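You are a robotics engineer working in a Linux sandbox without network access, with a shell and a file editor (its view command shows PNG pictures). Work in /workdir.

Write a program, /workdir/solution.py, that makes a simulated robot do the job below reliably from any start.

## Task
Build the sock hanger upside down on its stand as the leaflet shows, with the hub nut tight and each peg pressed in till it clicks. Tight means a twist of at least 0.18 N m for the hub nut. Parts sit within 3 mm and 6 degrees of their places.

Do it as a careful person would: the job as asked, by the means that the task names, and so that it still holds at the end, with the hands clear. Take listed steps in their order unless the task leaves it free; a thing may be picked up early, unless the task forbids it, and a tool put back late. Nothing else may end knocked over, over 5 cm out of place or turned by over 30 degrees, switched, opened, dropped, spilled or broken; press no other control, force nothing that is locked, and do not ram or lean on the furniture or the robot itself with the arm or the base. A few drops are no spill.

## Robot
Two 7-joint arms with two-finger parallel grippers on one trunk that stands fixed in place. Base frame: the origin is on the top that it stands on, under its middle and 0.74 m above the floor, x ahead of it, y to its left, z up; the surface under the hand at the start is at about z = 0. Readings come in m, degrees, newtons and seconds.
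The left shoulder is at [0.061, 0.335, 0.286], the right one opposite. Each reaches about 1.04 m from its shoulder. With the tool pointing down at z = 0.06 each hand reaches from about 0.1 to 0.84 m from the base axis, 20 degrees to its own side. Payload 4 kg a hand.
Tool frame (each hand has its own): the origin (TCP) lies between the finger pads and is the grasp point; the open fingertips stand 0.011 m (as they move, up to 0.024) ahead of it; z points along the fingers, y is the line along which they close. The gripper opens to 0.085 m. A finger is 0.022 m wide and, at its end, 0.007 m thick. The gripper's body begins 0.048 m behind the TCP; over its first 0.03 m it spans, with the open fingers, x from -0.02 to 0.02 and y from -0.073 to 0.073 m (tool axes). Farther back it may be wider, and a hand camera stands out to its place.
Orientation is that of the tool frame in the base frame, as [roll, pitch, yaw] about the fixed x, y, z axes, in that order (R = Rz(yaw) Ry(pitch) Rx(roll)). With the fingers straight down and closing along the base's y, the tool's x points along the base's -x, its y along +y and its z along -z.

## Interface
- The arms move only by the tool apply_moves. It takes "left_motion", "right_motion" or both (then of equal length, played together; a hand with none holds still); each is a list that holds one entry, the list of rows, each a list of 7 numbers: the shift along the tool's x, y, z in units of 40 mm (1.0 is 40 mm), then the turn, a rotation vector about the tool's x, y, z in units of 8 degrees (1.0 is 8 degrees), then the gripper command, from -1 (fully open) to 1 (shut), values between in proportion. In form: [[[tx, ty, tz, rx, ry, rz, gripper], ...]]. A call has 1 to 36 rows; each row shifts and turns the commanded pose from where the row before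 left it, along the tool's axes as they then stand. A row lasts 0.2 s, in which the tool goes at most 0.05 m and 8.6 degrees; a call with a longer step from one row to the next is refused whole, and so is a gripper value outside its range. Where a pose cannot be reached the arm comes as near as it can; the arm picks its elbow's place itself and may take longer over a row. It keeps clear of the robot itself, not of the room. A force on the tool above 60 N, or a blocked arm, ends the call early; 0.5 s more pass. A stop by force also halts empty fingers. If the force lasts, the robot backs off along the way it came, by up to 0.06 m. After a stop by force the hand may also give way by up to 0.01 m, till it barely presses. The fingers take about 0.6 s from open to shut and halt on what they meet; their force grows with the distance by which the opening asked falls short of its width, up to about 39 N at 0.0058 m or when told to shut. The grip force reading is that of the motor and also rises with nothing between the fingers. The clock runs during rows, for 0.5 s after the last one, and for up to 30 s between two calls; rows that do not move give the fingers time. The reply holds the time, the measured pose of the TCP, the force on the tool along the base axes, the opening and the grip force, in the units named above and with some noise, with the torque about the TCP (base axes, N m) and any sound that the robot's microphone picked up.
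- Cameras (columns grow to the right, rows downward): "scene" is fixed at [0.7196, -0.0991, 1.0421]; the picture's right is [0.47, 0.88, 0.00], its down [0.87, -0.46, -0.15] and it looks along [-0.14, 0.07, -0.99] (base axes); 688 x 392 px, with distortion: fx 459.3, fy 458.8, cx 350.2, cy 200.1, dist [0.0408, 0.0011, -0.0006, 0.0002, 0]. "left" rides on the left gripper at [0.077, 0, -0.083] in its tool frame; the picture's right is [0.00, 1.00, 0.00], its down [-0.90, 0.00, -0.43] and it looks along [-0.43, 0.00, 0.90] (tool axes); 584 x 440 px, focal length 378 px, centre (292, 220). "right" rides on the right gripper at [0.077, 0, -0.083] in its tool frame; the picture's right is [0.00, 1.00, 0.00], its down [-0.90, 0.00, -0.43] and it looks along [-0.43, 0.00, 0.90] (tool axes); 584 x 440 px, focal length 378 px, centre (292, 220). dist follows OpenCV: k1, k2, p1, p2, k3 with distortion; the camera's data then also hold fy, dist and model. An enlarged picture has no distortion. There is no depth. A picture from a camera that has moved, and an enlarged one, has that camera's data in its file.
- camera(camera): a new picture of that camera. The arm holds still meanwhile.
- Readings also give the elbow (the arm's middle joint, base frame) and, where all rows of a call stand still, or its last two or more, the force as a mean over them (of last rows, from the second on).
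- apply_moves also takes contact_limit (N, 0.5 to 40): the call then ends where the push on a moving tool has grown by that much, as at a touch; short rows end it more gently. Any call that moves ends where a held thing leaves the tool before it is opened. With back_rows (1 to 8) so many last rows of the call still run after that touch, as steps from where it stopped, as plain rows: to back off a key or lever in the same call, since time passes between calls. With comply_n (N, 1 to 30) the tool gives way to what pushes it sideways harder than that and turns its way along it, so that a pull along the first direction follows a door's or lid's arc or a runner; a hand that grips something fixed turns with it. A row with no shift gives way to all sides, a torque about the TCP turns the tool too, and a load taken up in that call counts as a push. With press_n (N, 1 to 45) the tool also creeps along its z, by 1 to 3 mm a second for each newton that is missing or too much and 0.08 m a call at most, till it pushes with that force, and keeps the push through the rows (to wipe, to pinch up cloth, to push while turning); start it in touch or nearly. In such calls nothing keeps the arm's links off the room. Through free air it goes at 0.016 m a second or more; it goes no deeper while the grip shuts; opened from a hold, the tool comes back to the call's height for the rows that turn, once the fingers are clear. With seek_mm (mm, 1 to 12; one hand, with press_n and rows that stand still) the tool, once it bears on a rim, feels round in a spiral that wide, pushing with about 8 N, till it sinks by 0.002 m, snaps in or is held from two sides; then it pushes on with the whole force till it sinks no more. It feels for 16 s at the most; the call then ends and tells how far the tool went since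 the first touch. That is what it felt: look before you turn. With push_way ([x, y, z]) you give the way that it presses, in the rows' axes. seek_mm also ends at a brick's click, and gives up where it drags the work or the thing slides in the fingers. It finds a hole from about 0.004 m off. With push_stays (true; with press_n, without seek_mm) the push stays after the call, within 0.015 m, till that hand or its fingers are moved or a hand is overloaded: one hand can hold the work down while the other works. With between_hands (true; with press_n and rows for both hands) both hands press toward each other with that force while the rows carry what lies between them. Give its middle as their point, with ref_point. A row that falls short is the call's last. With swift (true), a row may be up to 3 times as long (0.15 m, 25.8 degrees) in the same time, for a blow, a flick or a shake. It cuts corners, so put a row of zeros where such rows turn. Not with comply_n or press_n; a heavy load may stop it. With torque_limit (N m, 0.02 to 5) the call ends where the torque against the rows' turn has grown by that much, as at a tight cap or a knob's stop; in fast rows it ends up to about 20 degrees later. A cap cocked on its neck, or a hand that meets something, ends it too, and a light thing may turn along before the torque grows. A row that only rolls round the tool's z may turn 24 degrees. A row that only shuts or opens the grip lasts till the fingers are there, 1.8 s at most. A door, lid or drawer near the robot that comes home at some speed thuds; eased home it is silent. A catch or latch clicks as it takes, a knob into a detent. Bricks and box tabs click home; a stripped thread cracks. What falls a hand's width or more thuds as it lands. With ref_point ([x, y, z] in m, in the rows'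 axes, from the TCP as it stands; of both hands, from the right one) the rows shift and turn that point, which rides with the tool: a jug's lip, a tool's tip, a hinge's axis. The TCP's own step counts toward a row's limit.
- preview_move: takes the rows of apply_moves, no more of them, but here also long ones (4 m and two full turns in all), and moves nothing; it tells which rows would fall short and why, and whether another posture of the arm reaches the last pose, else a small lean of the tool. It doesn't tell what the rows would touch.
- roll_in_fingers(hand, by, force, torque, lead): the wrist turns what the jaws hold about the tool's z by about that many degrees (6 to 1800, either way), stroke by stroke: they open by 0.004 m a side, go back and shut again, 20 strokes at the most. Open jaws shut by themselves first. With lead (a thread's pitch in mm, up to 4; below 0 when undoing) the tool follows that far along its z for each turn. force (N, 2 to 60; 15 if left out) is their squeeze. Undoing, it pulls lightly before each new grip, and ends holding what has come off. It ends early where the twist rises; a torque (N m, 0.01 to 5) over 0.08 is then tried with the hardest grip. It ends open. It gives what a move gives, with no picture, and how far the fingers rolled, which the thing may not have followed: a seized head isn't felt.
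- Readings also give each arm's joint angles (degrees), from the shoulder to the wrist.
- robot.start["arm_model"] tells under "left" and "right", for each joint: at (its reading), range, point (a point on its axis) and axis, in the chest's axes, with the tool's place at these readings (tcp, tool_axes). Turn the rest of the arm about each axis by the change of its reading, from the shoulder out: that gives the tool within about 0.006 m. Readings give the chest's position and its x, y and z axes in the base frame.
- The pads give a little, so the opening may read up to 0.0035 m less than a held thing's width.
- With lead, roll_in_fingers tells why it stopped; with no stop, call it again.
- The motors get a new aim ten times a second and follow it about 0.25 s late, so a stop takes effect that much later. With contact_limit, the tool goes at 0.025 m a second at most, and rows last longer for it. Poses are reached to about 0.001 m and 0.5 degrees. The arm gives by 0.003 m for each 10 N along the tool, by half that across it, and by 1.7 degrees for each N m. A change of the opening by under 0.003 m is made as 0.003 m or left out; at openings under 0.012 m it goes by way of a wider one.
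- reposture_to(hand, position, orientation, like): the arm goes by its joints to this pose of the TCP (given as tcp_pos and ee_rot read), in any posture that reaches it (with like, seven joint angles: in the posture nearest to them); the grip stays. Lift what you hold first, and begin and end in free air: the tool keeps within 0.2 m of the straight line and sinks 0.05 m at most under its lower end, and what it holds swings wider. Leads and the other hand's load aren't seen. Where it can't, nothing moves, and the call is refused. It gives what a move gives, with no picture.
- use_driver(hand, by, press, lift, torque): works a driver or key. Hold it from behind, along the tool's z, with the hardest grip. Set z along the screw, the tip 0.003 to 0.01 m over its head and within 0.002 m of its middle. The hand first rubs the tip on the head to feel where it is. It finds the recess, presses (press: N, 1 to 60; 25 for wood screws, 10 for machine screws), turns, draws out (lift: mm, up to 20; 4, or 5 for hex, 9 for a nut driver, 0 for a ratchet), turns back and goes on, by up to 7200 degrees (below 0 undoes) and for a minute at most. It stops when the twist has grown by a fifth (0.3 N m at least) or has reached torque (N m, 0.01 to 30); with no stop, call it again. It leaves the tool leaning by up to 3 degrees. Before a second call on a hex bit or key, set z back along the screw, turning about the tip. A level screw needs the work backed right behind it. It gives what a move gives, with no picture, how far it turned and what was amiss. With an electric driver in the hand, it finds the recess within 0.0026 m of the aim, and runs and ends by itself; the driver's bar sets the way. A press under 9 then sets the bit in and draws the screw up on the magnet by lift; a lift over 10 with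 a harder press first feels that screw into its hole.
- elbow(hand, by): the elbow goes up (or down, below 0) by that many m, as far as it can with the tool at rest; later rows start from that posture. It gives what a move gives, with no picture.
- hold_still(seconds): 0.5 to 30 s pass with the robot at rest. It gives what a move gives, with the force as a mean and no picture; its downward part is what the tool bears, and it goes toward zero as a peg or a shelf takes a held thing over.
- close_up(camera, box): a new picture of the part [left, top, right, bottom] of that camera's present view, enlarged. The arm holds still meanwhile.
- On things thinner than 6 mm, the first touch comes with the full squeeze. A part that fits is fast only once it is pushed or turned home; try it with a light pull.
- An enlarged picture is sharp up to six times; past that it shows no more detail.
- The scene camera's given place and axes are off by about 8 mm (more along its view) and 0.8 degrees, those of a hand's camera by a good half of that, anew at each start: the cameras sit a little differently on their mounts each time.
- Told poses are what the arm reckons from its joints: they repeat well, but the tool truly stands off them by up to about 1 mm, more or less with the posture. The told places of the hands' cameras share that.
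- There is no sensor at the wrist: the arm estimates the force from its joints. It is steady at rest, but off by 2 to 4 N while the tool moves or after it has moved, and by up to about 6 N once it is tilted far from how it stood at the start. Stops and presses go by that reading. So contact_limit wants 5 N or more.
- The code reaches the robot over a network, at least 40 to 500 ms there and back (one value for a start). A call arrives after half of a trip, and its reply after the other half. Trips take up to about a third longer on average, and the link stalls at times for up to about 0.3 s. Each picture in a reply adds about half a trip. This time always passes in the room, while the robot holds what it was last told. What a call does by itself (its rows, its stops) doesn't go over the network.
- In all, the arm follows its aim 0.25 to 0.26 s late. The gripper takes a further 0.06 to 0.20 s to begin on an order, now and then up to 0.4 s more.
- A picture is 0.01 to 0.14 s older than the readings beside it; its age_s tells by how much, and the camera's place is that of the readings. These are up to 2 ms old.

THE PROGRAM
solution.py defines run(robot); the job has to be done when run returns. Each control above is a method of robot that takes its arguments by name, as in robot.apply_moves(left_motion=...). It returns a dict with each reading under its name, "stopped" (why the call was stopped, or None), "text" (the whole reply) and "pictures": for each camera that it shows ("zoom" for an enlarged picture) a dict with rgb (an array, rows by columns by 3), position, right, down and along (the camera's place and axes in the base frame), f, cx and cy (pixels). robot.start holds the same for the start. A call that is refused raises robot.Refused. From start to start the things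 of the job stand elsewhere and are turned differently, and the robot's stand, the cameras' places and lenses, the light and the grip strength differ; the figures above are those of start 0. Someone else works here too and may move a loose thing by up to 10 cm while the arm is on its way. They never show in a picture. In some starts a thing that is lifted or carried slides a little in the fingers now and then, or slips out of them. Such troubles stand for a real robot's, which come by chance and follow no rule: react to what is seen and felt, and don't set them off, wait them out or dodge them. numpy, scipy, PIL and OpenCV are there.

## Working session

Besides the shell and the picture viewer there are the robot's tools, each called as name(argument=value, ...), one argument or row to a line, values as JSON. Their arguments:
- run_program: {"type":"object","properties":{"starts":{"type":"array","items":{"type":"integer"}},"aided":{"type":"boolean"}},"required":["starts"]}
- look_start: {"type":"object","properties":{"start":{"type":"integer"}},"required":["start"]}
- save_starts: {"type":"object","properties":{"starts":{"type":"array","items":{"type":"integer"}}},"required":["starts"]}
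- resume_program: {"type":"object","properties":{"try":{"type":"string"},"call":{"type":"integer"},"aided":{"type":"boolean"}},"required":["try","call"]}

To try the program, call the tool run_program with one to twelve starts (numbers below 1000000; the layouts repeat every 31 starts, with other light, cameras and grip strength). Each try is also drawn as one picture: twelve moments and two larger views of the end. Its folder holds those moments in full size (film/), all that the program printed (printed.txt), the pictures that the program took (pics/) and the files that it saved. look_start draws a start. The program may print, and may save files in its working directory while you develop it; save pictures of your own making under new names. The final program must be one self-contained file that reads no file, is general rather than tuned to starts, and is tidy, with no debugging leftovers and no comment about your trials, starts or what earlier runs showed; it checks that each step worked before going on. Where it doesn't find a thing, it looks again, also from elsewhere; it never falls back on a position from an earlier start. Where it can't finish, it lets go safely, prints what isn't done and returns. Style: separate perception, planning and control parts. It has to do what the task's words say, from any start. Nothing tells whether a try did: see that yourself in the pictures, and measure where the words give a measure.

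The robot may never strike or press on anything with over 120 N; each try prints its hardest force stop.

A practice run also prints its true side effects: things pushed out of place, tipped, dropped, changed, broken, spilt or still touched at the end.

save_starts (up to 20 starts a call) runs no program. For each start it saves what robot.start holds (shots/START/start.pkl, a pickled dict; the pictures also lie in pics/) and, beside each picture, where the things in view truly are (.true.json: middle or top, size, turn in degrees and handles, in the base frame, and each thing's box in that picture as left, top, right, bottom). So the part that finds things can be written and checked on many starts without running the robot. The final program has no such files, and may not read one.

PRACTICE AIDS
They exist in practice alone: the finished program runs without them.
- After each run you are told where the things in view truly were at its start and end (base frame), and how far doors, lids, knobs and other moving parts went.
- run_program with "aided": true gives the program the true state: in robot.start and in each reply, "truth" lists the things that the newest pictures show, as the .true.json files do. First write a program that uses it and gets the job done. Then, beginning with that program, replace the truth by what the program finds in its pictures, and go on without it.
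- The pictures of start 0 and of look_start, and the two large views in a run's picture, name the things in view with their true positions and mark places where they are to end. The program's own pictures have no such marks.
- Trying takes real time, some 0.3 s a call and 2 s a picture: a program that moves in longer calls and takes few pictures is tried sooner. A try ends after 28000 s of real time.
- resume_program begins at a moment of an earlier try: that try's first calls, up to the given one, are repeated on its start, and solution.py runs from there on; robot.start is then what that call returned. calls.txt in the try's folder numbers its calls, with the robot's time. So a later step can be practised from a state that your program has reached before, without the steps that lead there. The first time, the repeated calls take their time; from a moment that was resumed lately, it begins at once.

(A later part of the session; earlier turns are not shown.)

```bash
cd /workdir; d=$(ls -d runs/*|tail -1); echo $d; cut -c1-200 $d/printed.txt | sed 's/ q \[.*//' | head -100
```

```text
runs/008_start3
dict_keys(['stopped', 'text', 't', 'left_tcp_pos', 'left_ee_rot', 'left_ft_force', 'left_wrist_torque', 'left_finger_gap', 'left_finger_force', 'left_joint angles', 'left_elbow', 'right_tcp_pos', 'rig
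right fly n 12 dt 3.4 t 276.9 err [ 0.2 -0.2  0.5] 0.28 q7 -57 [-6.5, 25.7, 7.3, 96.2, -47.9, 77.7, -57.3]
left t 278.3 go [0.4    0.3999 0.3008] err mm [0.1 0.  0. ] deg 0.10 f [-0.7  1.  -3.4] gap 0.0308
left fly n 12 dt 3.3 t 281.6 err [-0.1 -0.6 -0.3] 0.42 q7 24 [26.8, 47.6, 5.2, 61.1, -3.8, 71.6, 32.6]
peg 0.8921999931335449 [-0.1323 -0.4723 -1.6981  3.303  -7.0517  1.7665]
STOP stopped in row 3 (left hand): the force on the tool passed its limit at 60 N (the readings are from after the stop); the commanded pose is now the measured one
left t 283.6 go [0.6124 0.0799 0.0376] err mm [-0.1482 -1.6392 73.8167] deg 0.13 f [0.6 0.9 2.3] gap 0.0308
left jaw 0 0.0 24.4 [-2.   0.9 -1.8]
left t 286.6 go [0.6124 0.0799 0.2076] err mm [-0.7482  0.6608  0.9167] deg 0.17 f [-0.1 -0.9 -1.4] gap 0.0
left fly n 19 dt 4.8 t 291.4 err [ 0.8 -0.3  0.1] 0.32 q7 -62 [18.5, 27.8, 15.5, 100.1, -60.0, 65.5, -62.1]
pegA 0.2209356427192688 [-0.0563  1.126   0.1168  5.1614 -0.1744  0.9381]
right fly n 3 dt 16.5 t 293.4 err [-0.5  0.2 -0.4] 0.20 q7 -60 [4.1, 28.9, 1.8, 100.8, -56.2, 63.9, -59.8]
pegB0 0.2165357917547226 [-2.8773  1.7319  1.0279  4.093  -0.8139 -3.6598]
right t 296.8 go [ 0.5031 -0.0468  0.2109] err mm [0.256  0.0176 0.0244] deg 0.13 f [ 0.1  0.5 -1.1] gap 0.036
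   | t: 296.8 ; stops so far: 1, the hardest at 60 N | stopped None [('stops so far', '1, the hardest at 60 N')]
right jaw 0 0.0 24.6 [ 0.2  0.5 -1.3]
   | t: 299.2 ; stops so far: 1, the hardest at 60 N | stopped None [('stops so far', '1, the hardest at 60 N')]
[-1.2, -0.7, -1.6]
left jaw 0.03 0.03 0.1 [-1.1 -0.4 -1.7]
   | t: 300.4 ; stops so far: 1, the hardest at 60 N | stopped None [('stops so far', '1, the hardest at 60 N')]
left t 301.6 go [0.5011 0.1063 0.3063] err mm [-1.1222 -0.3678  0.431 ] deg 0.32 f [-0.4 -1.9  0.1] gap 0.03
pegB1 0.308409184217453 [-1.5065  0.7794  0.7637 -4.1891  5.9439 -0.2173]
left fly n 6 dt 3.3 t 304.9 err [ 0.5 -0.1 -1. ] 0.40 q7 -88 [25.4, 12.6, 27.0, 94.8, -6.4, 74.0, -87.5]
right fly n 8 dt 8.3 t 307.5 err [ 0.6  0.4 -0.7] 0.18 q7 -82 [49.9, 37.6, 12.1, 77.0, -7.5, 66.3, -82.0]
pegover 0.3769717216491699 [ 0.2302 -0.1241 -0.2278 -5.3606  3.0952  0.9259]
arm 0.6637580394744873 [ 0.0873 -0.7751 -0.061   0.0171  0.0855 10.5772]
right t 310.1 go [0.4572 0.0401 0.1589] err mm [-0.4249 -0.4176  0.0224] deg 0.14 f [ 1.1 -0.8  0.8] gap 0.0
right t 312.0 go [0.4572 0.0401 0.1539] err mm [-0.0249 -0.1176  0.3224] deg 0.14 f [0.8 0.2 0.9] gap 0.0
   dz 0.007 height 0.007320673964720331
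   | t: 312.0 ; stops so far: 1, the hardest at 60 N | stopped None [('stops so far', '1, the hardest at 60 N')]
right t 313.5 go [0.4572 0.0401 0.1519] err mm [0.0751 0.1824 0.0224] deg 0.14 f [-0.2  0.1  1.7] gap 0.0
   dz 0.005 height 0.005020673964720335
   | t: 313.5 ; stops so far: 1, the hardest at 60 N | stopped None [('stops so far', '1, the hardest at 60 N')]
right t 314.9 go [0.4572 0.0401 0.1499] err mm [ 0.1751  0.4824 -0.2776] deg 0.39 f [-0.3  0.3  0.7] gap 0.0
   dz 0.003 height 0.0027212455892580284
   | t: 314.9 ; stops so far: 1, the hardest at 60 N | stopped None [('stops so far', '1, the hardest at 60 N')]
right t 316.4 go [0.4572 0.0401 0.1479] err mm [-0.2249 -0.3176  0.4224] deg 0.14 f [1.3 0.4 0.8] gap 0.0
   dz 0.001 height 0.0014212455892579912
   | t: 316.4 ; stops so far: 1, the hardest at 60 N | stopped None [('stops so far', '1, the hardest at 60 N')]
right t 317.9 go [0.4572 0.0401 0.1459] err mm [-0.1249 -0.0176 -0.3776] deg 0.14 f [ 0.2 -0.7  1.9] gap 0.0
   dz -0.001 height -0.0013787544107420058
   | t: 317.9 ; stops so far: 1, the hardest at 60 N | stopped None [('stops so far', '1, the hardest at 60 N')]
right t 319.4 go [0.4572 0.0401 0.1439] err mm [0.0751 0.1824 0.5224] deg 0.14 f [-0.1  0.2  1.7] gap 0.0
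   dz -0.003 height -0.0024787544107419957
   | t: 319.4 ; stops so far: 1, the hardest at 60 N | stopped None [('stops so far', '1, the hardest at 60 N')]
right t 320.8 go [0.4572 0.0401 0.1419] err mm [ 0.2751 -0.4176 -0.1776] deg 0.61 f [ 0.4 -0.6  0.3] gap 0.0
   dz -0.005 height -0.005164756888112965
   | t: 320.8 ; stops so far: 1, the hardest at 60 N | stopped None [('stops so far', '1, the hardest at 60 N')]
right t 322.2 go [0.4572 0.0401 0.1399] err mm [-0.2249  0.3824 -0.3776] deg 0.14 f [ 0.2 -0.1  0.2] gap 0.0
   dz -0.007 height -0.007378754410741983
   | t: 322.2 ; stops so far: 1, the hardest at 60 N | stopped None [('stops so far', '1, the hardest at 60 N')]
right t 323.7 go [0.4572 0.0401 0.1469] err mm [ 0.0751 -0.7176  0.7224] deg 0.14 f [ 0.  -0.9 -1. ] gap 0.0
right jaw 0.03 0.03 0.1 [ 0.  -0.9 -1. ]
right t 326.4 go [0.4572 0.0401 0.2069] err mm [-0.2249  0.3824  0.1224] deg 0.19 f [ 0.4  0.  -1.5] gap 0.03
right fly n 8 dt 3.0 t 329.4 err [-0.3 -0.1  0.9] 0.40 q7 -56 [-2.5, 25.5, 13.2, 97.1, -50.2, 79.0, -55.2]
left t 330.4 go [0.4505 0.2999 0.299 ] err mm [ 0.1  0.2 -0.2] deg 0.10 f [ 0.  -1.5 -0.8] gap 0.03
left fly n 21 dt 5.0 t 335.4 err [-0.5  0.3 -1.7] 0.71 q7 63 [5.2, 45.6, -10.1, 66.4, 8.1, 68.9, 63.2]
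peg 0.9027944207191467 [  0.2577   0.4104  -1.23     7.4474 -17.6488   1.3469]
left t 337.4 go [0.6388 0.2283 0.0379] err mm [ 1.9539 -1.1965  3.5779] deg 0.42 f [ 0.  -1.4  6.3] gap 0.03
left jaw 0 0.012 30.2 [-0.5 -0.3  5. ]
left t 340.7 go [0.6388 0.2283 0.2079] err mm [-0.6461  0.1035 -3.0221] deg 0.39 f [-0.3 -0.7 -1.2] gap 0.012
left fly n 21 dt 5.2 t 345.9 err [ 1.8 -0.5  0.8] 0.33 q7 -65 [10.3, 27.6, 3.8, 99.7, -55.9, 61.3, -64.8]
pegA 0.6503452062606812 [ 0.6458 -1.7131  1.4447  1.9545 26.5475 -3.1886]
right fly n 11 dt 20.0 t 349.4 err [-0.7  0.7 -1.4] 0.45 q7 18 [6.1, 25.4, -4.7, 96.3, -52.8, 61.5, 17.7]
pegB0 0.35944217443466187 [ -0.9903  -0.5261  -1.9216  -0.5511 -14.2363   9.6721]
right t 352.7 go [0.4997 0.0025 0.2648] err mm [-0.831  -0.2392 -0.9909] deg 0.16 f [1.4 1.3 0.7] gap 0.036
   | t: 352.7 ; stops so far: 1, the hardest at 60 N | stopped None [('stops so far', '1, the hardest at 60 N')]
right jaw 0 0.0136 29.7 [2.  1.4 0.8]
   | t: 355.1 ; stops so far: 1, the hardest at 60 N | stopped None [('stops so far', '1, the hardest at 60 N')]
[-0.9, -1.2, -3.5]
left jaw 0.03 0.03 0.0 [-1.8 -1.4 -1.5]
   | t: 356.6 ; stops so far: 1, the hardest at 60 N | stopped None [('stops so far', '1, the hardest at 60 N')]
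left t 358.2 go [0.501  0.1053 0.3076] err mm [-0.1407  0.8327 -0.4696] deg 0.08 f [-1.2 -0.9 -0.7] gap 0.03
pegB1 0.8581067323684692 [ 0.1359  5.2528 -2.1205 12.8365  1.6773 -2.7825]
left fly n 6 dt 3.2 t 361.4 err [ 0.  -0.3  0.8] 0.35 q7 -90 [16.6, 12.0, 15.5, 94.5, -3.5, 73.8, -90.7]
right fly n 8 dt 9.0 t 364.1 err [0.4 0.5 0.3] 0.42 q7 -69 [51.1, 31.3, 24.0, 91.0, -12.7, 60.6, -68.7]
pegover 0.7758617401123047 [ 0.8041  1.3185 -1.5822 -5.9234 -0.1761 -3.7029]
arm 0.5014613270759583 [-0.6674 -1.1372 -0.671  -0.3361  0.1227 12.3729]
right t 366.7 go [ 0.4526 -0.0523  0.154 ] err mm [ 0.9643 -1.0024  3.1724] deg 0.39 f [ 0.1 -1.2  6.3] gap 0.0136
right t 368.6 go [ 0.4526 -0.0523  0.149 ] err mm [1.7643 0.5976 7.6724] deg 0.34 f [ 0.3 -3.4 19.9] gap 0.0136
   dz 0.007 height 0.014710558044846944
   | t: 368.6 ; stops so far: 1, the hardest at 60 N | stopped None [('stops so far', '1, the hardest at 60 N')]
right t 370.1 go [ 0.4526 -0.0523  0.147 ] err mm [0.9643 1.7976 5.1724] deg 0.48 f [-0.4 -1.7 28. ] gap 0.014
   dz 0.005 height 0.01014302559201441
   | t: 370.1 ; stops so far: 1, the hardest at 60 N | stopped None [('stops so far', '1, the hardest at 60 N')]
right t 371.5 go [ 0.4526 -0.0523  0.145 ] err mm [-0.2357 -0.7024 -3.8276] deg 0.12 f [ 1.1 -0.4 21.6] gap 0.0152
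   dz 0.003 height -0.0008152192145415432
   | t: 371.5 ; stops so far: 1, the hardest at 60 N | stopped None [('stops so far', '1, the hardest at 60 N')]
right t 372.9 go [ 0.4526 -0.0523  0.143 ] err mm [-0.3357 -0.5024 -1.9276] deg 0.13 f [ 1.9 -1.  18.7] gap 0.0152
   dz 0.001 height -0.0009152192145415322
   | t: 372.9 ; stops so far: 1, the hardest at 60 N | stopped None [('stops so far', '1, the hardest at 60 N')]
right t 374.4 go [ 0.4526 -0.0523  0.141 ] err mm [-0.2357 -0.4024  0.0724] deg 0.23 f [ 0.4 -1.7 19.1] gap 0.0152
   dz -0.001 height -0.0009183223357542153
   | t: 374.4 ; stops so far: 1, the hardest at 60 N | stopped None [('stops so far', '1, the hardest at 60 N')]
right t 375.8 go [ 0.4526 -0.0523  0.139 ] err mm [0.5643 0.3976 1.6724] deg 0.48 f [-0.4 -2.2 23.5] gap 0.0152
   dz -0.003 height -0.0013606225193673466
   | t: 375.8 ; stops so far: 1, the hardest at 60 N | stopped None [('stops so far', '1, the hardest at 60 N')]
right t 377.2 go [ 0.4526 -0.0523  0.137 ] err mm [0.5643 0.8976 3.1724] deg 0.25 f [ 0.5 -2.2 26.8] gap 0.0152
   dz -0.005 height -0.0018168161836463192
   | t: 377.2 ; stops so far: 1, the hardest at 60 N | stopped None [('stops so far', '1, the hardest at 60 N')]
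```

```bash
cd /workdir; ls; ls src dev runs; wc -l src/* dev/*.py; sed -n 60,200p runs/008_start3/printed.txt | cut -c1-400
```

```text
dev
pics
runs
shots
solution.py
src
start0
dev:
cal.pkl
dims.py
exp_common.py
fitcore.py
lib0.py
mk.sh
model3.py
mont.py
showlog.py
t1.py
t2.py

runs:
002_start1
003_start1
004_start0
005_start3
006_start0
006_start4
006_start8
007_start3
008_start3

src:
a_geometry.py
  143 src/a_geometry.py
   58 dev/dims.py
   12 dev/exp_common.py
   93 dev/fitcore.py
  119 dev/lib0.py
    3 dev/model3.py
   14 dev/mont.py
    5 dev/showlog.py
   22 dev/t1.py
   30 dev/t2.py
  499 total
left jaw 0 0.012 30.2 [-0.5 -0.3  5. ]
left t 340.7 go [0.6388 0.2283 0.2079] err mm [-0.6461  0.1035 -3.0221] deg 0.39 f [-0.3 -0.7 -1.2] gap 0.012 q [4.8, 43.0, -11.0, 62.5, 8.0, 75.2, 62.8]
left fly n 21 dt 5.2 t 345.9 err [ 1.8 -0.5  0.8] 0.33 q7 -65 [10.3, 27.6, 3.8, 99.7, -55.9, 61.3, -64.8]
pegA 0.6503452062606812 [ 0.6458 -1.7131  1.4447  1.9545 26.5475 -3.1886]
right fly n 11 dt 20.0 t 349.4 err [-0.7  0.7 -1.4] 0.45 q7 18 [6.1, 25.4, -4.7, 96.3, -52.8, 61.5, 17.7]
pegB0 0.35944217443466187 [ -0.9903  -0.5261  -1.9216  -0.5511 -14.2363   9.6721]
right t 352.7 go [0.4997 0.0025 0.2648] err mm [-0.831  -0.2392 -0.9909] deg 0.16 f [1.4 1.3 0.7] gap 0.036 q [9.3, 28.0, -6.0, 97.8, -54.8, 55.3, 18.6]
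   | t: 352.7 ; stops so far: 1, the hardest at 60 N | stopped None [('stops so far', '1, the hardest at 60 N')]
right jaw 0 0.0136 29.7 [2.  1.4 0.8]
   | t: 355.1 ; stops so far: 1, the hardest at 60 N | stopped None [('stops so far', '1, the hardest at 60 N')]
[-0.9, -1.2, -3.5]
left jaw 0.03 0.03 0.0 [-1.8 -1.4 -1.5]
   | t: 356.6 ; stops so far: 1, the hardest at 60 N | stopped None [('stops so far', '1, the hardest at 60 N')]
left t 358.2 go [0.501  0.1053 0.3076] err mm [-0.1407  0.8327 -0.4696] deg 0.08 f [-1.2 -0.9 -0.7] gap 0.03 q [5.0, 22.8, 6.4, 95.4, -50.9, 72.1, -68.0]
pegB1 0.8581067323684692 [ 0.1359  5.2528 -2.1205 12.8365  1.6773 -2.7825]
left fly n 6 dt 3.2 t 361.4 err [ 0.  -0.3  0.8] 0.35 q7 -90 [16.6, 12.0, 15.5, 94.5, -3.5, 73.8, -90.7]
right fly n 8 dt 9.0 t 364.1 err [0.4 0.5 0.3] 0.42 q7 -69 [51.1, 31.3, 24.0, 91.0, -12.7, 60.6, -68.7]
pegover 0.7758617401123047 [ 0.8041  1.3185 -1.5822 -5.9234 -0.1761 -3.7029]
arm 0.5014613270759583 [-0.6674 -1.1372 -0.671  -0.3361  0.1227 12.3729]
right t 366.7 go [ 0.4526 -0.0523  0.154 ] err mm [ 0.9643 -1.0024  3.1724] deg 0.39 f [ 0.1 -1.2  6.3] gap 0.0136 q [50.2, 32.6, 23.0, 93.3, -14.1, 56.9, -67.5]
right t 368.6 go [ 0.4526 -0.0523  0.149 ] err mm [1.7643 0.5976 7.6724] deg 0.34 f [ 0.3 -3.4 19.9] gap 0.0136 q [50.3, 32.8, 23.0, 93.1, -13.9, 56.8, -67.5]
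   dz 0.007 height 0.014710558044846944
   | t: 368.6 ; stops so far: 1, the hardest at 60 N | stopped None [('stops so far', '1, the hardest at 60 N')]
right t 370.1 go [ 0.4526 -0.0523  0.147 ] err mm [0.9643 1.7976 5.1724] deg 0.48 f [-0.4 -1.7 28. ] gap 0.014 q [49.8, 33.0, 22.5, 93.6, -14.5, 56.0, -66.9]
   dz 0.005 height 0.01014302559201441
   | t: 370.1 ; stops so far: 1, the hardest at 60 N | stopped None [('stops so far', '1, the hardest at 60 N')]
right t 371.5 go [ 0.4526 -0.0523  0.145 ] err mm [-0.2357 -0.7024 -3.8276] deg 0.12 f [ 1.1 -0.4 21.6] gap 0.0152 q [49.9, 33.8, 22.4, 94.6, -14.6, 54.4, -66.8]
   dz 0.003 height -0.0008152192145415432
   | t: 371.5 ; stops so far: 1, the hardest at 60 N | stopped None [('stops so far', '1, the hardest at 60 N')]
right t 372.9 go [ 0.4526 -0.0523  0.143 ] err mm [-0.3357 -0.5024 -1.9276] deg 0.13 f [ 1.9 -1.  18.7] gap 0.0152 q [50.0, 33.9, 22.5, 94.5, -14.5, 54.5, -67.0]
   dz 0.001 height -0.0009152192145415322
   | t: 372.9 ; stops so far: 1, the hardest at 60 N | stopped None [('stops so far', '1, the hardest at 60 N')]
right t 374.4 go [ 0.4526 -0.0523  0.141 ] err mm [-0.2357 -0.4024  0.0724] deg 0.23 f [ 0.4 -1.7 19.1] gap 0.0152 q [49.9, 34.0, 22.5, 94.3, -14.6, 54.8, -67.0]
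   dz -0.001 height -0.0009183223357542153
   | t: 374.4 ; stops so far: 1, the hardest at 60 N | stopped None [('stops so far', '1, the hardest at 60 N')]
right t 375.8 go [ 0.4526 -0.0523  0.139 ] err mm [0.5643 0.3976 1.6724] deg 0.48 f [-0.4 -2.2 23.5] gap 0.0152 q [49.5, 33.9, 22.1, 94.4, -14.8, 54.4, -66.3]
   dz -0.003 height -0.0013606225193673466
   | t: 375.8 ; stops so far: 1, the hardest at 60 N | stopped None [('stops so far', '1, the hardest at 60 N')]
right t 377.2 go [ 0.4526 -0.0523  0.137 ] err mm [0.5643 0.8976 3.1724] deg 0.25 f [ 0.5 -2.2 26.8] gap 0.0152 q [49.9, 34.1, 22.3, 94.3, -14.5, 54.5, -66.8]
   dz -0.005 height -0.0018168161836463192
   | t: 377.2 ; stops so far: 1, the hardest at 60 N | stopped None [('stops so far', '1, the hardest at 60 N')]
right t 378.6 go [ 0.4526 -0.0523  0.135 ] err mm [-0.5357 -0.2024 -2.3276] deg 0.39 f [-1.3 -0.8 24.9] gap 0.0159 q [49.7, 34.7, 22.2, 94.9, -15.0, 53.5, -66.8]
   dz -0.007 height -0.00933023121103524
   | t: 378.6 ; stops so far: 1, the hardest at 60 N | stopped None [('stops so far', '1, the hardest at 60 N')]
right t 380.2 go [ 0.4526 -0.0523  0.142 ] err mm [-0.8357 -0.5024 -9.3276] deg 0.21 f [1.7 1.1 7.3] gap 0.0159 q [49.6, 34.5, 22.0, 95.1, -14.9, 53.4, -66.4]
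right jaw 0.03 0.0296 0.1 [ 0.4  0.8 -0.1]
right t 383.3 go [ 0.4526 -0.0523  0.202 ] err mm [-2.4357  0.2976 -2.9276] deg 0.63 f [ 0.8 -0.1 -0.9] gap 0.0296 q [50.5, 29.7, 23.3, 89.4, -12.3, 64.0, -68.7]
right fly n 8 dt 3.7 t 387.0 err [ 0.3  0.5 -1.4] 0.22 q7 -52 [5.5, 26.5, 24.5, 97.3, -53.4, 82.6, -52.5]
left t 388.0 go [0.45   0.2997 0.3008] err mm [ 0.  -0.1 -0.2] deg 0.25 f [ 0.1 -1.3 -1.2] gap 0.03 q [16.7, 12.0, 15.5, 94.4, -3.4, 73.9, -90.7]
left fly n 11 dt 3.1 t 391.1 err [-1.4  0.5 -1.5] 0.41 q7 -12 [5.3, 26.6, -2.2, 101.9, 1.2, 52.0, -12.1]
peg 0.8839771747589111 [ -0.8342  -0.9349  -1.5078   1.8381 -12.1224  -3.1327]
left t 393.2 go [0.4885 0.2773 0.0369] err mm [2.0489 0.2689 4.7436] deg 0.24 f [-0.8  0.3  7.5] gap 0.03 q [5.7, 38.6, -1.5, 108.5, 1.6, 32.8, -12.5]
left jaw 0 0.012 29.9 [-0.3 -3.4  7.3]
left t 396.5 go [0.4885 0.2773 0.2069] err mm [-0.3511  1.0689 -2.8564] deg 0.45 f [ 0.2 -0.4 -1.1] gap 0.012 q [5.6, 22.8, -1.8, 97.9, 1.2, 59.7, -12.0]
left fly n 12 dt 3.3 t 399.8 err [0.4 0.2 0.1] 0.37 q7 -67 [5.3, 27.8, -3.3, 99.6, -53.0, 58.9, -66.9]
pegA 0.675377607345581 [ 0.3569  1.4347  0.1591 -5.0609 15.7769 -3.3255]
right fly n 22 dt 18.6 t 405.6 err [-0.2 -0.4  1.1] 0.33 q7 -242 [5.4, 25.1, -5.6, 96.0, -51.8, 61.5, 106.9]
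pegB0 0.7990867495536804 [ 0.4847  1.9946  2.0289 -4.9127  4.5574 -7.0626]
right t 409.6 go [0.5015 0.005  0.2622] err mm [-1.1041  0.0269  0.2038] deg 0.43 f [ 1.2  0.8 -1.1] gap 0.0356 q [7.9, 28.5, -7.9, 98.2, -55.6, 54.2, 110.5]
   | t: 409.6 ; stops so far: 1, the hardest at 60 N | stopped None [('stops so far', '1, the hardest at 60 N')]
right jaw 0 0.012 30.2 [-0.8 -0.4 -1.3]
   | t: 412.0 ; stops so far: 1, the hardest at 60 N | stopped None [('stops so far', '1, the hardest at 60 N')]
[-0.4, 0.2, -0.8]
left jaw 0.03 0.03 0.0 [-0.7  0.2 -0.5]
   | t: 413.4 ; stops so far: 1, the hardest at 60 N | stopped None [('stops so far', '1, the hardest at 60 N')]
left t 414.7 go [0.5007 0.1072 0.3064] err mm [-0.4204  0.1357 -0.5708] deg 0.18 f [-1.6 -1.3 -1.3] gap 0.03 q [-0.3, 22.9, -0.7, 95.5, -48.8, 70.1, -69.5]
pegB1 0.7522279620170593 [-0.5501 -0.0126 -0.504   2.1685  6.5729  1.4539]
left fly n 6 dt 3.2 t 417.9 err [0.2 0.  2.3] 0.14 q7 -92 [11.4, 12.0, 8.9, 93.9, -1.8, 74.1, -92.5]
right fly n 8 dt 8.4 t 420.4 err [ 0.4 -0.6  0.4] 0.46 q7 109 [31.3, 40.2, 4.6, 71.5, -2.9, 68.3, 109.0]
pegover 0.6815619468688965 [-0.1859  0.0556  0.8602  1.1292  4.4304  1.06  ]
arm 0.583673357963562 [ 0.062  -0.7475  0.3446  0.0033  0.0184 15.9957]
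right t 423.9 go [ 0.5534 -0.0573  0.1592] err mm [ 0.3444  0.3765 -0.9708] deg 0.26 f [-0.2 -0.8 -0.4] gap 0.012 q [32.5, 41.1, 6.2, 74.3, -3.8, 64.2, 109.8]
right t 426.6 go [ 0.5534 -0.0573  0.1542] err mm [ 0.0444 -0.9235  0.6292] deg 0.26 f [ 0.  -0.3  0.3] gap 0.012 q [32.4, 41.2, 6.1, 74.9, -3.8, 63.5, 109.9]
   dz 0.007 height 0.007632401963790239
   | t: 426.6 ; stops so far: 1, the hardest at 60 N | stopped None [('stops so far', '1, the hardest at 60 N')]
right t 428.0 go [ 0.5534 -0.0573  0.1522] err mm [0.0444 0.3765 1.0292] deg 0.43 f [0.3 0.4 1.9] gap 0.012 q [32.4, 41.7, 5.9, 74.2, -3.7, 64.1, 110.2]
   dz 0.005 height 0.006027710854010632
   | t: 428.0 ; stops so far: 1, the hardest at 60 N | stopped None [('stops so far', '1, the hardest at 60 N')]
right t 429.4 go [ 0.5534 -0.0573  0.1502] err mm [-0.3556  0.3765 -1.3708] deg 0.44 f [ 0.9 -1.4 -0.1] gap 0.012 q [32.6, 41.6, 6.1, 75.4, -3.6, 62.6, 109.7]
   dz 0.003 height 0.0016372397071116318
   | t: 429.4 ; stops so far: 1, the hardest at 60 N | stopped None [('stops so far', '1, the hardest at 60 N')]
right t 430.9 go [ 0.5534 -0.0573  0.1482] err mm [ 0.1444 -0.4235  0.2292] deg 0.41 f [ 1.  -0.6 -0.8] gap 0.012 q [32.0, 41.9, 5.8, 74.9, -4.0, 63.2, 110.2]
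   dz 0.001 height 0.0012228633328852656
   | t: 430.9 ; stops so far: 1, the hardest at 60 N | stopped None [('stops so far', '1, the hardest at 60 N')]
right t 432.3 go [ 0.5534 -0.0573  0.1462] err mm [0.1444 0.4765 0.0292] deg 0.44 f [ 1.8 -2.   0.6] gap 0.012 q [32.5, 42.1, 5.9, 74.9, -3.4, 62.9, 110.0]
   dz -0.001 height -0.0009661250163174595
   | t: 432.3 ; stops so far: 1, the hardest at 60 N | stopped None [('stops so far', '1, the hardest at 60 N')]
right t 433.7 go [ 0.5534 -0.0573  0.1442] err mm [-0.2556 -0.1235  1.7292] deg 0.22 f [ 1.5 -1.4  4.1] gap 0.012 q [32.2, 41.9, 5.8, 75.4, -3.8, 62.5, 109.9]
   dz -0.003 height -0.0012715911229780469
   | t: 433.7 ; stops so far: 1, the hardest at 60 N | stopped None [('stops so far', '1, the hardest at 60 N')]
right t 435.1 go [ 0.5534 -0.0573  0.1422] err mm [-0.0556 -0.1235  3.6292] deg 0.33 f [-0.8 -2.5 10. ] gap 0.012 q [32.1, 41.9, 5.6, 75.3, -3.7, 62.5, 110.4]
   dz -0.005 height -0.0013715911229780497
   | t: 435.1 ; stops so far: 1, the hardest at 60 N | stopped None [('stops so far', '1, the hardest at 60 N')]
right t 436.6 go [ 0.5534 -0.0573  0.1402] err mm [ 0.2444 -0.0235  5.5292] deg 0.21 f [-1.9 -3.9 18. ] gap 0.012 q [32.0, 42.0, 5.6, 75.2, -3.8, 62.6, 110.1]
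   dz -0.007 height -0.0014734330120430433
   | t: 436.6 ; stops so far: 1, the hardest at 60 N | stopped None [('stops so far', '1, the hardest at 60 N')]
right t 438.2 go [ 0.5534 -0.0573  0.1472] err mm [ 0.0444  0.3765 -1.3708] deg 0.28 f [-0.7 -3.4 15.2] gap 0.012 q [32.4, 41.9, 5.8, 75.4, -3.5, 62.3, 109.7]
right jaw 0.03 0.03 0.1 [ 1.1 -1.3 -0.3]
right t 441.7 go [ 0.5534 -0.0573  0.2072] err mm [ 0.3444 -0.5235 -9.0708] deg 0.32 f [ 0.5  0.5 -1.5] gap 0.03 q [31.9, 39.2, 5.2, 70.2, -2.7, 70.6, 109.2]
```

```bash
cd /workdir; cat src/a_geometry.py; cat dev/fitcore.py
```

```text
import itertools

import cv2
import numpy as np
from scipy.spatial import ConvexHull
from scipy.spatial.transform import Rotation

# =============================================================================
# Geometry. Poses are 4 x 4 matrices; lengths are in m unless marked MM.
# =============================================================================

MM = 0.001
UP = np.array([0.0, 0.0, 1.0])


def unit(v):
    v = np.asarray(v, float)
    return v / np.maximum(np.linalg.norm(v, axis=-1, keepdims=True), 1e-12)


def pose(position=(0, 0, 0), axes=None):
    result = np.eye(4)
    result[:3, 3] = position
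    if axes is not None:
        result[:3, :3] = axes
    return result


def shift(x=0.0, y=0.0, z=0.0):
    return pose((x, y, z))


def turn(axis, degrees):
    """Rotation about the x, y or z axis."""
    return pose(axes=Rotation.from_euler(axis, degrees, degrees=True).as_matrix())


def twist(six):
    """Pose from a shift and a rotation vector."""
    return pose(six[:3], Rotation.from_rotvec(six[3:6]).as_matrix())


def frame(position, z, x):
    """Pose with the given z axis and an x axis as near as can be to x."""
    z = unit(z)
    x = unit(np.asarray(x, float) - z * np.dot(x, z))
    return pose(position, np.column_stack([x, np.cross(z, x), z]))


def inverse(a):
    return pose(-a[:3, :3].T @ a[:3, 3], a[:3, :3].T)


def apply(a, points):
    return np.asarray(points, float) @ a[:3, :3].T + a[:3, 3]


def heading(degrees):
    return np.array([np.cos(np.radians(degrees)), np.sin(np.radians(degrees)), 0.0])


def yaw_of(v):
    return float(np.degrees(np.arctan2(v[1], v[0])))


def wrap(degrees, period=360.0):
    return (degrees + period / 2) % period - period / 2


def distance(a, b):
    return float(np.linalg.norm(a[:3, 3] - b[:3, 3]))


def angle(a, b):
    """Degrees between the orientations of two poses."""
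    return float(np.degrees(Rotation.from_matrix(a[:3, :3].T @ b[:3, :3]).magnitude()))


def angle_between(u, v):
    return float(np.degrees(np.arccos(np.clip(unit(u) @ unit(v), -1, 1))))


def box(x0, x1, y0, y1, z0, z1):
    """Corners of a box given in mm."""
    return np.array(list(itertools.product((x0, x1), (y0, y1), (z0, z1))), float) * MM


def lathe(*profile, x=0.0, y=0.0, sides=24):
    """Corners of a convex round body about an upright axis, from (radius, z) pairs in mm."""
    t = np.linspace(0, 2 * np.pi, sides, endpoint=False)
    return np.vstack([np.column_stack([x + r * np.cos(t), y + r * np.sin(t), np.full(sides, z)])
                      for r, z in profile]) * MM


def fourfold(corners):
    return [apply(turn("z", 90 * k), corners) for k in range(4)]


class Shape:
    """Convex bodies, with bores (x, y, z, radius, facing up or down; mm), and their edges."""

    def __init__(self, bodies, bores=()):
        self.bodies, self.planes, edges = bodies, [], []
        for corners in bodies:
            hull = ConvexHull(corners)
            self.planes.append(np.unique(hull.equations.round(7), axis=0))
            normals = hull.equations[:, :3]
            for i, others in enumerate(hull.neighbors):
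                for k, j in enumerate(others):
                    if j > i and normals[i] @ normals[j] < 0.9999:
                        a, b = corners[np.delete(hull.simplices[i], k)]
                        edges.append((a, b, normals[i], normals[j]))
        for x, y, z, radius, facing in bores:
            rim = lathe((radius, z), x=x, y=y, sides=16)
            edges += [(a, b, facing * UP, -facing * UP) for a, b in zip(rim, np.roll(rim, 1, axis=0))]
        self.starts, self.ends, self.normals_a, self.normals_b = np.transpose(edges, (1, 0, 2))

    def hides(self, points, eye):
        """Which of the points lie behind one of the bodies, as seen from eye."""
        ways = unit(eye - points)
        hidden = np.zeros(len(points), bool)
        for planes in self.planes:
            height = points @ planes[:, :3].T + planes[:, 3] + 0.1 * MM
            slope = ways @ planes[:, :3].T
            reach = -height / np.where(np.abs(slope) < 1e-9, 1e-9, slope)
            enter = np.where(slope < 0, reach, 0.0).max(axis=1)
            leave = np.where(slope >= 0, reach, np.inf).min(axis=1)
            hidden |= np.maximum(enter, 0) < leave
        return hidden

    def visible_edges(self, eye, spacing):
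        """Points and directions along the outlines and sharp edges that show from eye."""
        ways = unit(eye - (self.starts + self.ends) / 2)
        cos_a, cos_b = (self.normals_a * ways).sum(1), (self.normals_b * ways).sum(1)
        smooth = (self.normals_a * self.normals_b).sum(1) > 0.9
        shown = np.flatnonzero(np.where(smooth, cos_a * cos_b < 0, np.maximum(cos_a, cos_b) > 0.25))
        spans = self.ends[shown] - self.starts[shown]
        counts = np.ceil(np.linalg.norm(spans, axis=1) / spacing).astype(int)
        which = np.repeat(np.arange(len(shown)), counts)
        share = np.concatenate([(np.arange(n) + 0.5) / n for n in counts])
        points = self.starts[shown][which] + spans[which] * share[:, None]
        seen = ~self.hides(points, eye)
        return points[seen], unit(spans)[which][seen]
import sys; sys.path.insert(0,'src'); sys.path.insert(0,'dev')
from a_geometry import *
np.set_printoptions(precision=4,suppress=True,linewidth=180)
class View:
    def __init__(self, picture, correction=np.eye(4)):
        self.rgb = picture["rgb"]
        axes = np.column_stack([picture[k] for k in ("right", "down", "along")])
        self.told = pose(picture["position"], Rotation.from_matrix(axes).as_matrix())
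        self.pose = self.told @ correction
        self.focal = np.array([picture["f"], picture.get("fy", picture["f"])])
        self.centre = np.array([picture["cx"], picture["cy"]]) - 0.5
        self.dist = np.array(picture.get("dist", np.zeros(5)), float)
        self.tones = self.rgb.astype(np.float32)
    def pixels(self, local):
        x, y = (local[:, :2] / np.maximum(local[:, 2:], 1e-3)).T
        k1, k2, p1, p2, k3 = self.dist
        r2 = x * x + y * y
        radial = 1 + r2 * (k1 + r2 * (k2 + r2 * k3))
        return np.column_stack([x * radial + 2 * p1 * x * y + p2 * (r2 + 2 * x * x),
                                y * radial + p1 * (r2 + 2 * y * y) + 2 * p2 * x * y]) * self.focal + self.centre
    def project(self, points):
        return self.pixels(apply(inverse(self.pose), np.reshape(points, (-1, 3))))
    def contains(self, pixels, margin=0):
        height, width = self.rgb.shape[:2]
        return ((pixels >= margin) & (pixels <= np.array([width, height]) - 1 - margin)).all(axis=-1)
    def on_plane(self, pixels, z):
        matrix = np.array([[self.focal[0], 0, self.centre[0]], [0, self.focal[1], self.centre[1]], [0, 0, 1]])
        flat = cv2.undistortPoints(np.reshape(pixels, (-1, 1, 2)).astype(float), matrix, self.dist)[:, 0]
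        rays = np.column_stack([flat, np.ones(len(flat))]) @ self.pose[:3, :3].T
        return self.pose[:3, 3] + rays * ((z - self.pose[2, 3]) / rays[:, 2:])

from scipy.ndimage import gaussian_filter1d
def find_edges(view, pixels, normals, reach):
    """Offset along each normal of the clearest colour step within reach (px), and its strength."""
    blur = max(0.8, reach / 10)
    half = int(reach + 3 * blur) + 1
    steps = np.arange(-half, half + 1)
    along = normals[:, ::-1] * [1, -1]
    profile = 0
    for side in (-1.5, -0.5, 0.5, 1.5):
        grid = (pixels + along * side * blur)[:, None] + normals[:, None] * steps[:, None]
        profile = profile + cv2.remap(view.tones, grid.astype(np.float32), None, cv2.INTER_LINEAR, borderMode=cv2.BORDER_REPLICATE) / 4
    slope = gaussian_filter1d(profile, blur, axis=1, order=1) * blur * 2.5 / (profile.mean(axis=1, keepdims=True) + 30)
    grey = slope.mean(axis=2, keepdims=True)
    strength = np.sqrt(grey[..., 0] ** 2 + 3 * ((slope - grey) ** 2).sum(axis=2))
    peak = (strength[:, 1:-1] >= strength[:, :-2]) & (strength[:, 1:-1] >= strength[:, 2:]) & (np.abs(steps[1:-1]) <= reach)
    merit = np.sqrt(strength[:, 1:-1]) * np.exp(-0.5 * (steps[1:-1] / reach) ** 2) * peak
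    best = merit.argmax(axis=1) + 1
    rows = np.arange(len(best))
    before, at, after = (strength[rows, best + k] for k in (-1, 0, 1))
    fine = np.clip(0.5 * (before - after) / np.minimum(before - 2 * at + after, -1e-9), -0.5, 0.5)
    return steps[best] + fine, at * peak[rows, best - 1]

def measure(view, shape, T, reach, spacing):
    points, ways = shape.visible_edges(inverse(T)[:3, 3], spacing)
    local = apply(T, points)
    pixels = view.pixels(local)
    along = view.pixels(apply(T, points + ways * 0.1 * MM)) - pixels
    inside = view.contains(pixels, 3)
    points, pixels, normals = points[inside], pixels[inside], unit(along[inside])[:, ::-1] * [1, -1]
    scale = view.focal[0] / np.median(local[:, 2])
    px = max(2.0, reach * scale)
    off, strength = find_edges(view, pixels, normals, px)
    return points, normals, pixels + normals * off[:, None], strength, px, scale

def fit_edges(sights, place, spread, reaches, spacing=1.5*MM, x=None):
    spread = np.asarray(spread, float)
    x = np.zeros(len(spread)) if x is None else x.copy()
    for reach in reaches:
        found = [measure(v, s, T, reach, spacing) for (v, s), T in zip(sights, place(x))]
        def misses(x):
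            return np.concatenate([((v.pixels(apply(T, f[0])) - f[2]) * f[1]).sum(1) for (v, s), T, f in zip(sights, place(x), found)])
        trust = np.concatenate([np.minimum(f[3] / 0.25, 1) ** 2 for f in found])
        soft = np.concatenate([np.full(len(f[0]), f[4] / 4) for f in found])
        base = misses(x)
        J = np.column_stack([(misses(x + e * spread * 1e-3) - base) / 1e-3 for e in np.eye(len(x))])
        step = np.zeros(len(x))
        for k in (4, 2, 1.4, 1, 1, 1):
            r = base + J @ step
            w = trust / (1 + (r / (soft * k)) ** 2) ** 2 / (soft * 4) ** 2
            step = -np.linalg.solve(J.T @ (J * w[:, None]) + np.eye(len(x)), J.T @ (w * base) + x / spread)
        x = x + step * spread
    r = misses(x)
    good = (np.abs(r) < 2 * soft) * np.minimum(np.concatenate([f[3] for f in found]) / 0.15, 1)
    return x, float(good.mean())

def draw(view, shape, T, im=None, z=1, col=(0,255,0)):
    if im is None: im = cv2.resize(view.rgb[:, :, ::-1].copy(),None,fx=z,fy=z,interpolation=cv2.INTER_CUBIC)
    pts, _ = shape.visible_edges(inverse(T)[:3, 3], 1*MM)
    for u in view.pixels(apply(T, pts)):
        u=np.round((u+.5)*z-.5).astype(int)
        if 0<=u[0]<im.shape[1] and 0<=u[1]<im.shape[0]: im[u[1],u[0]]=col
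    return im
```

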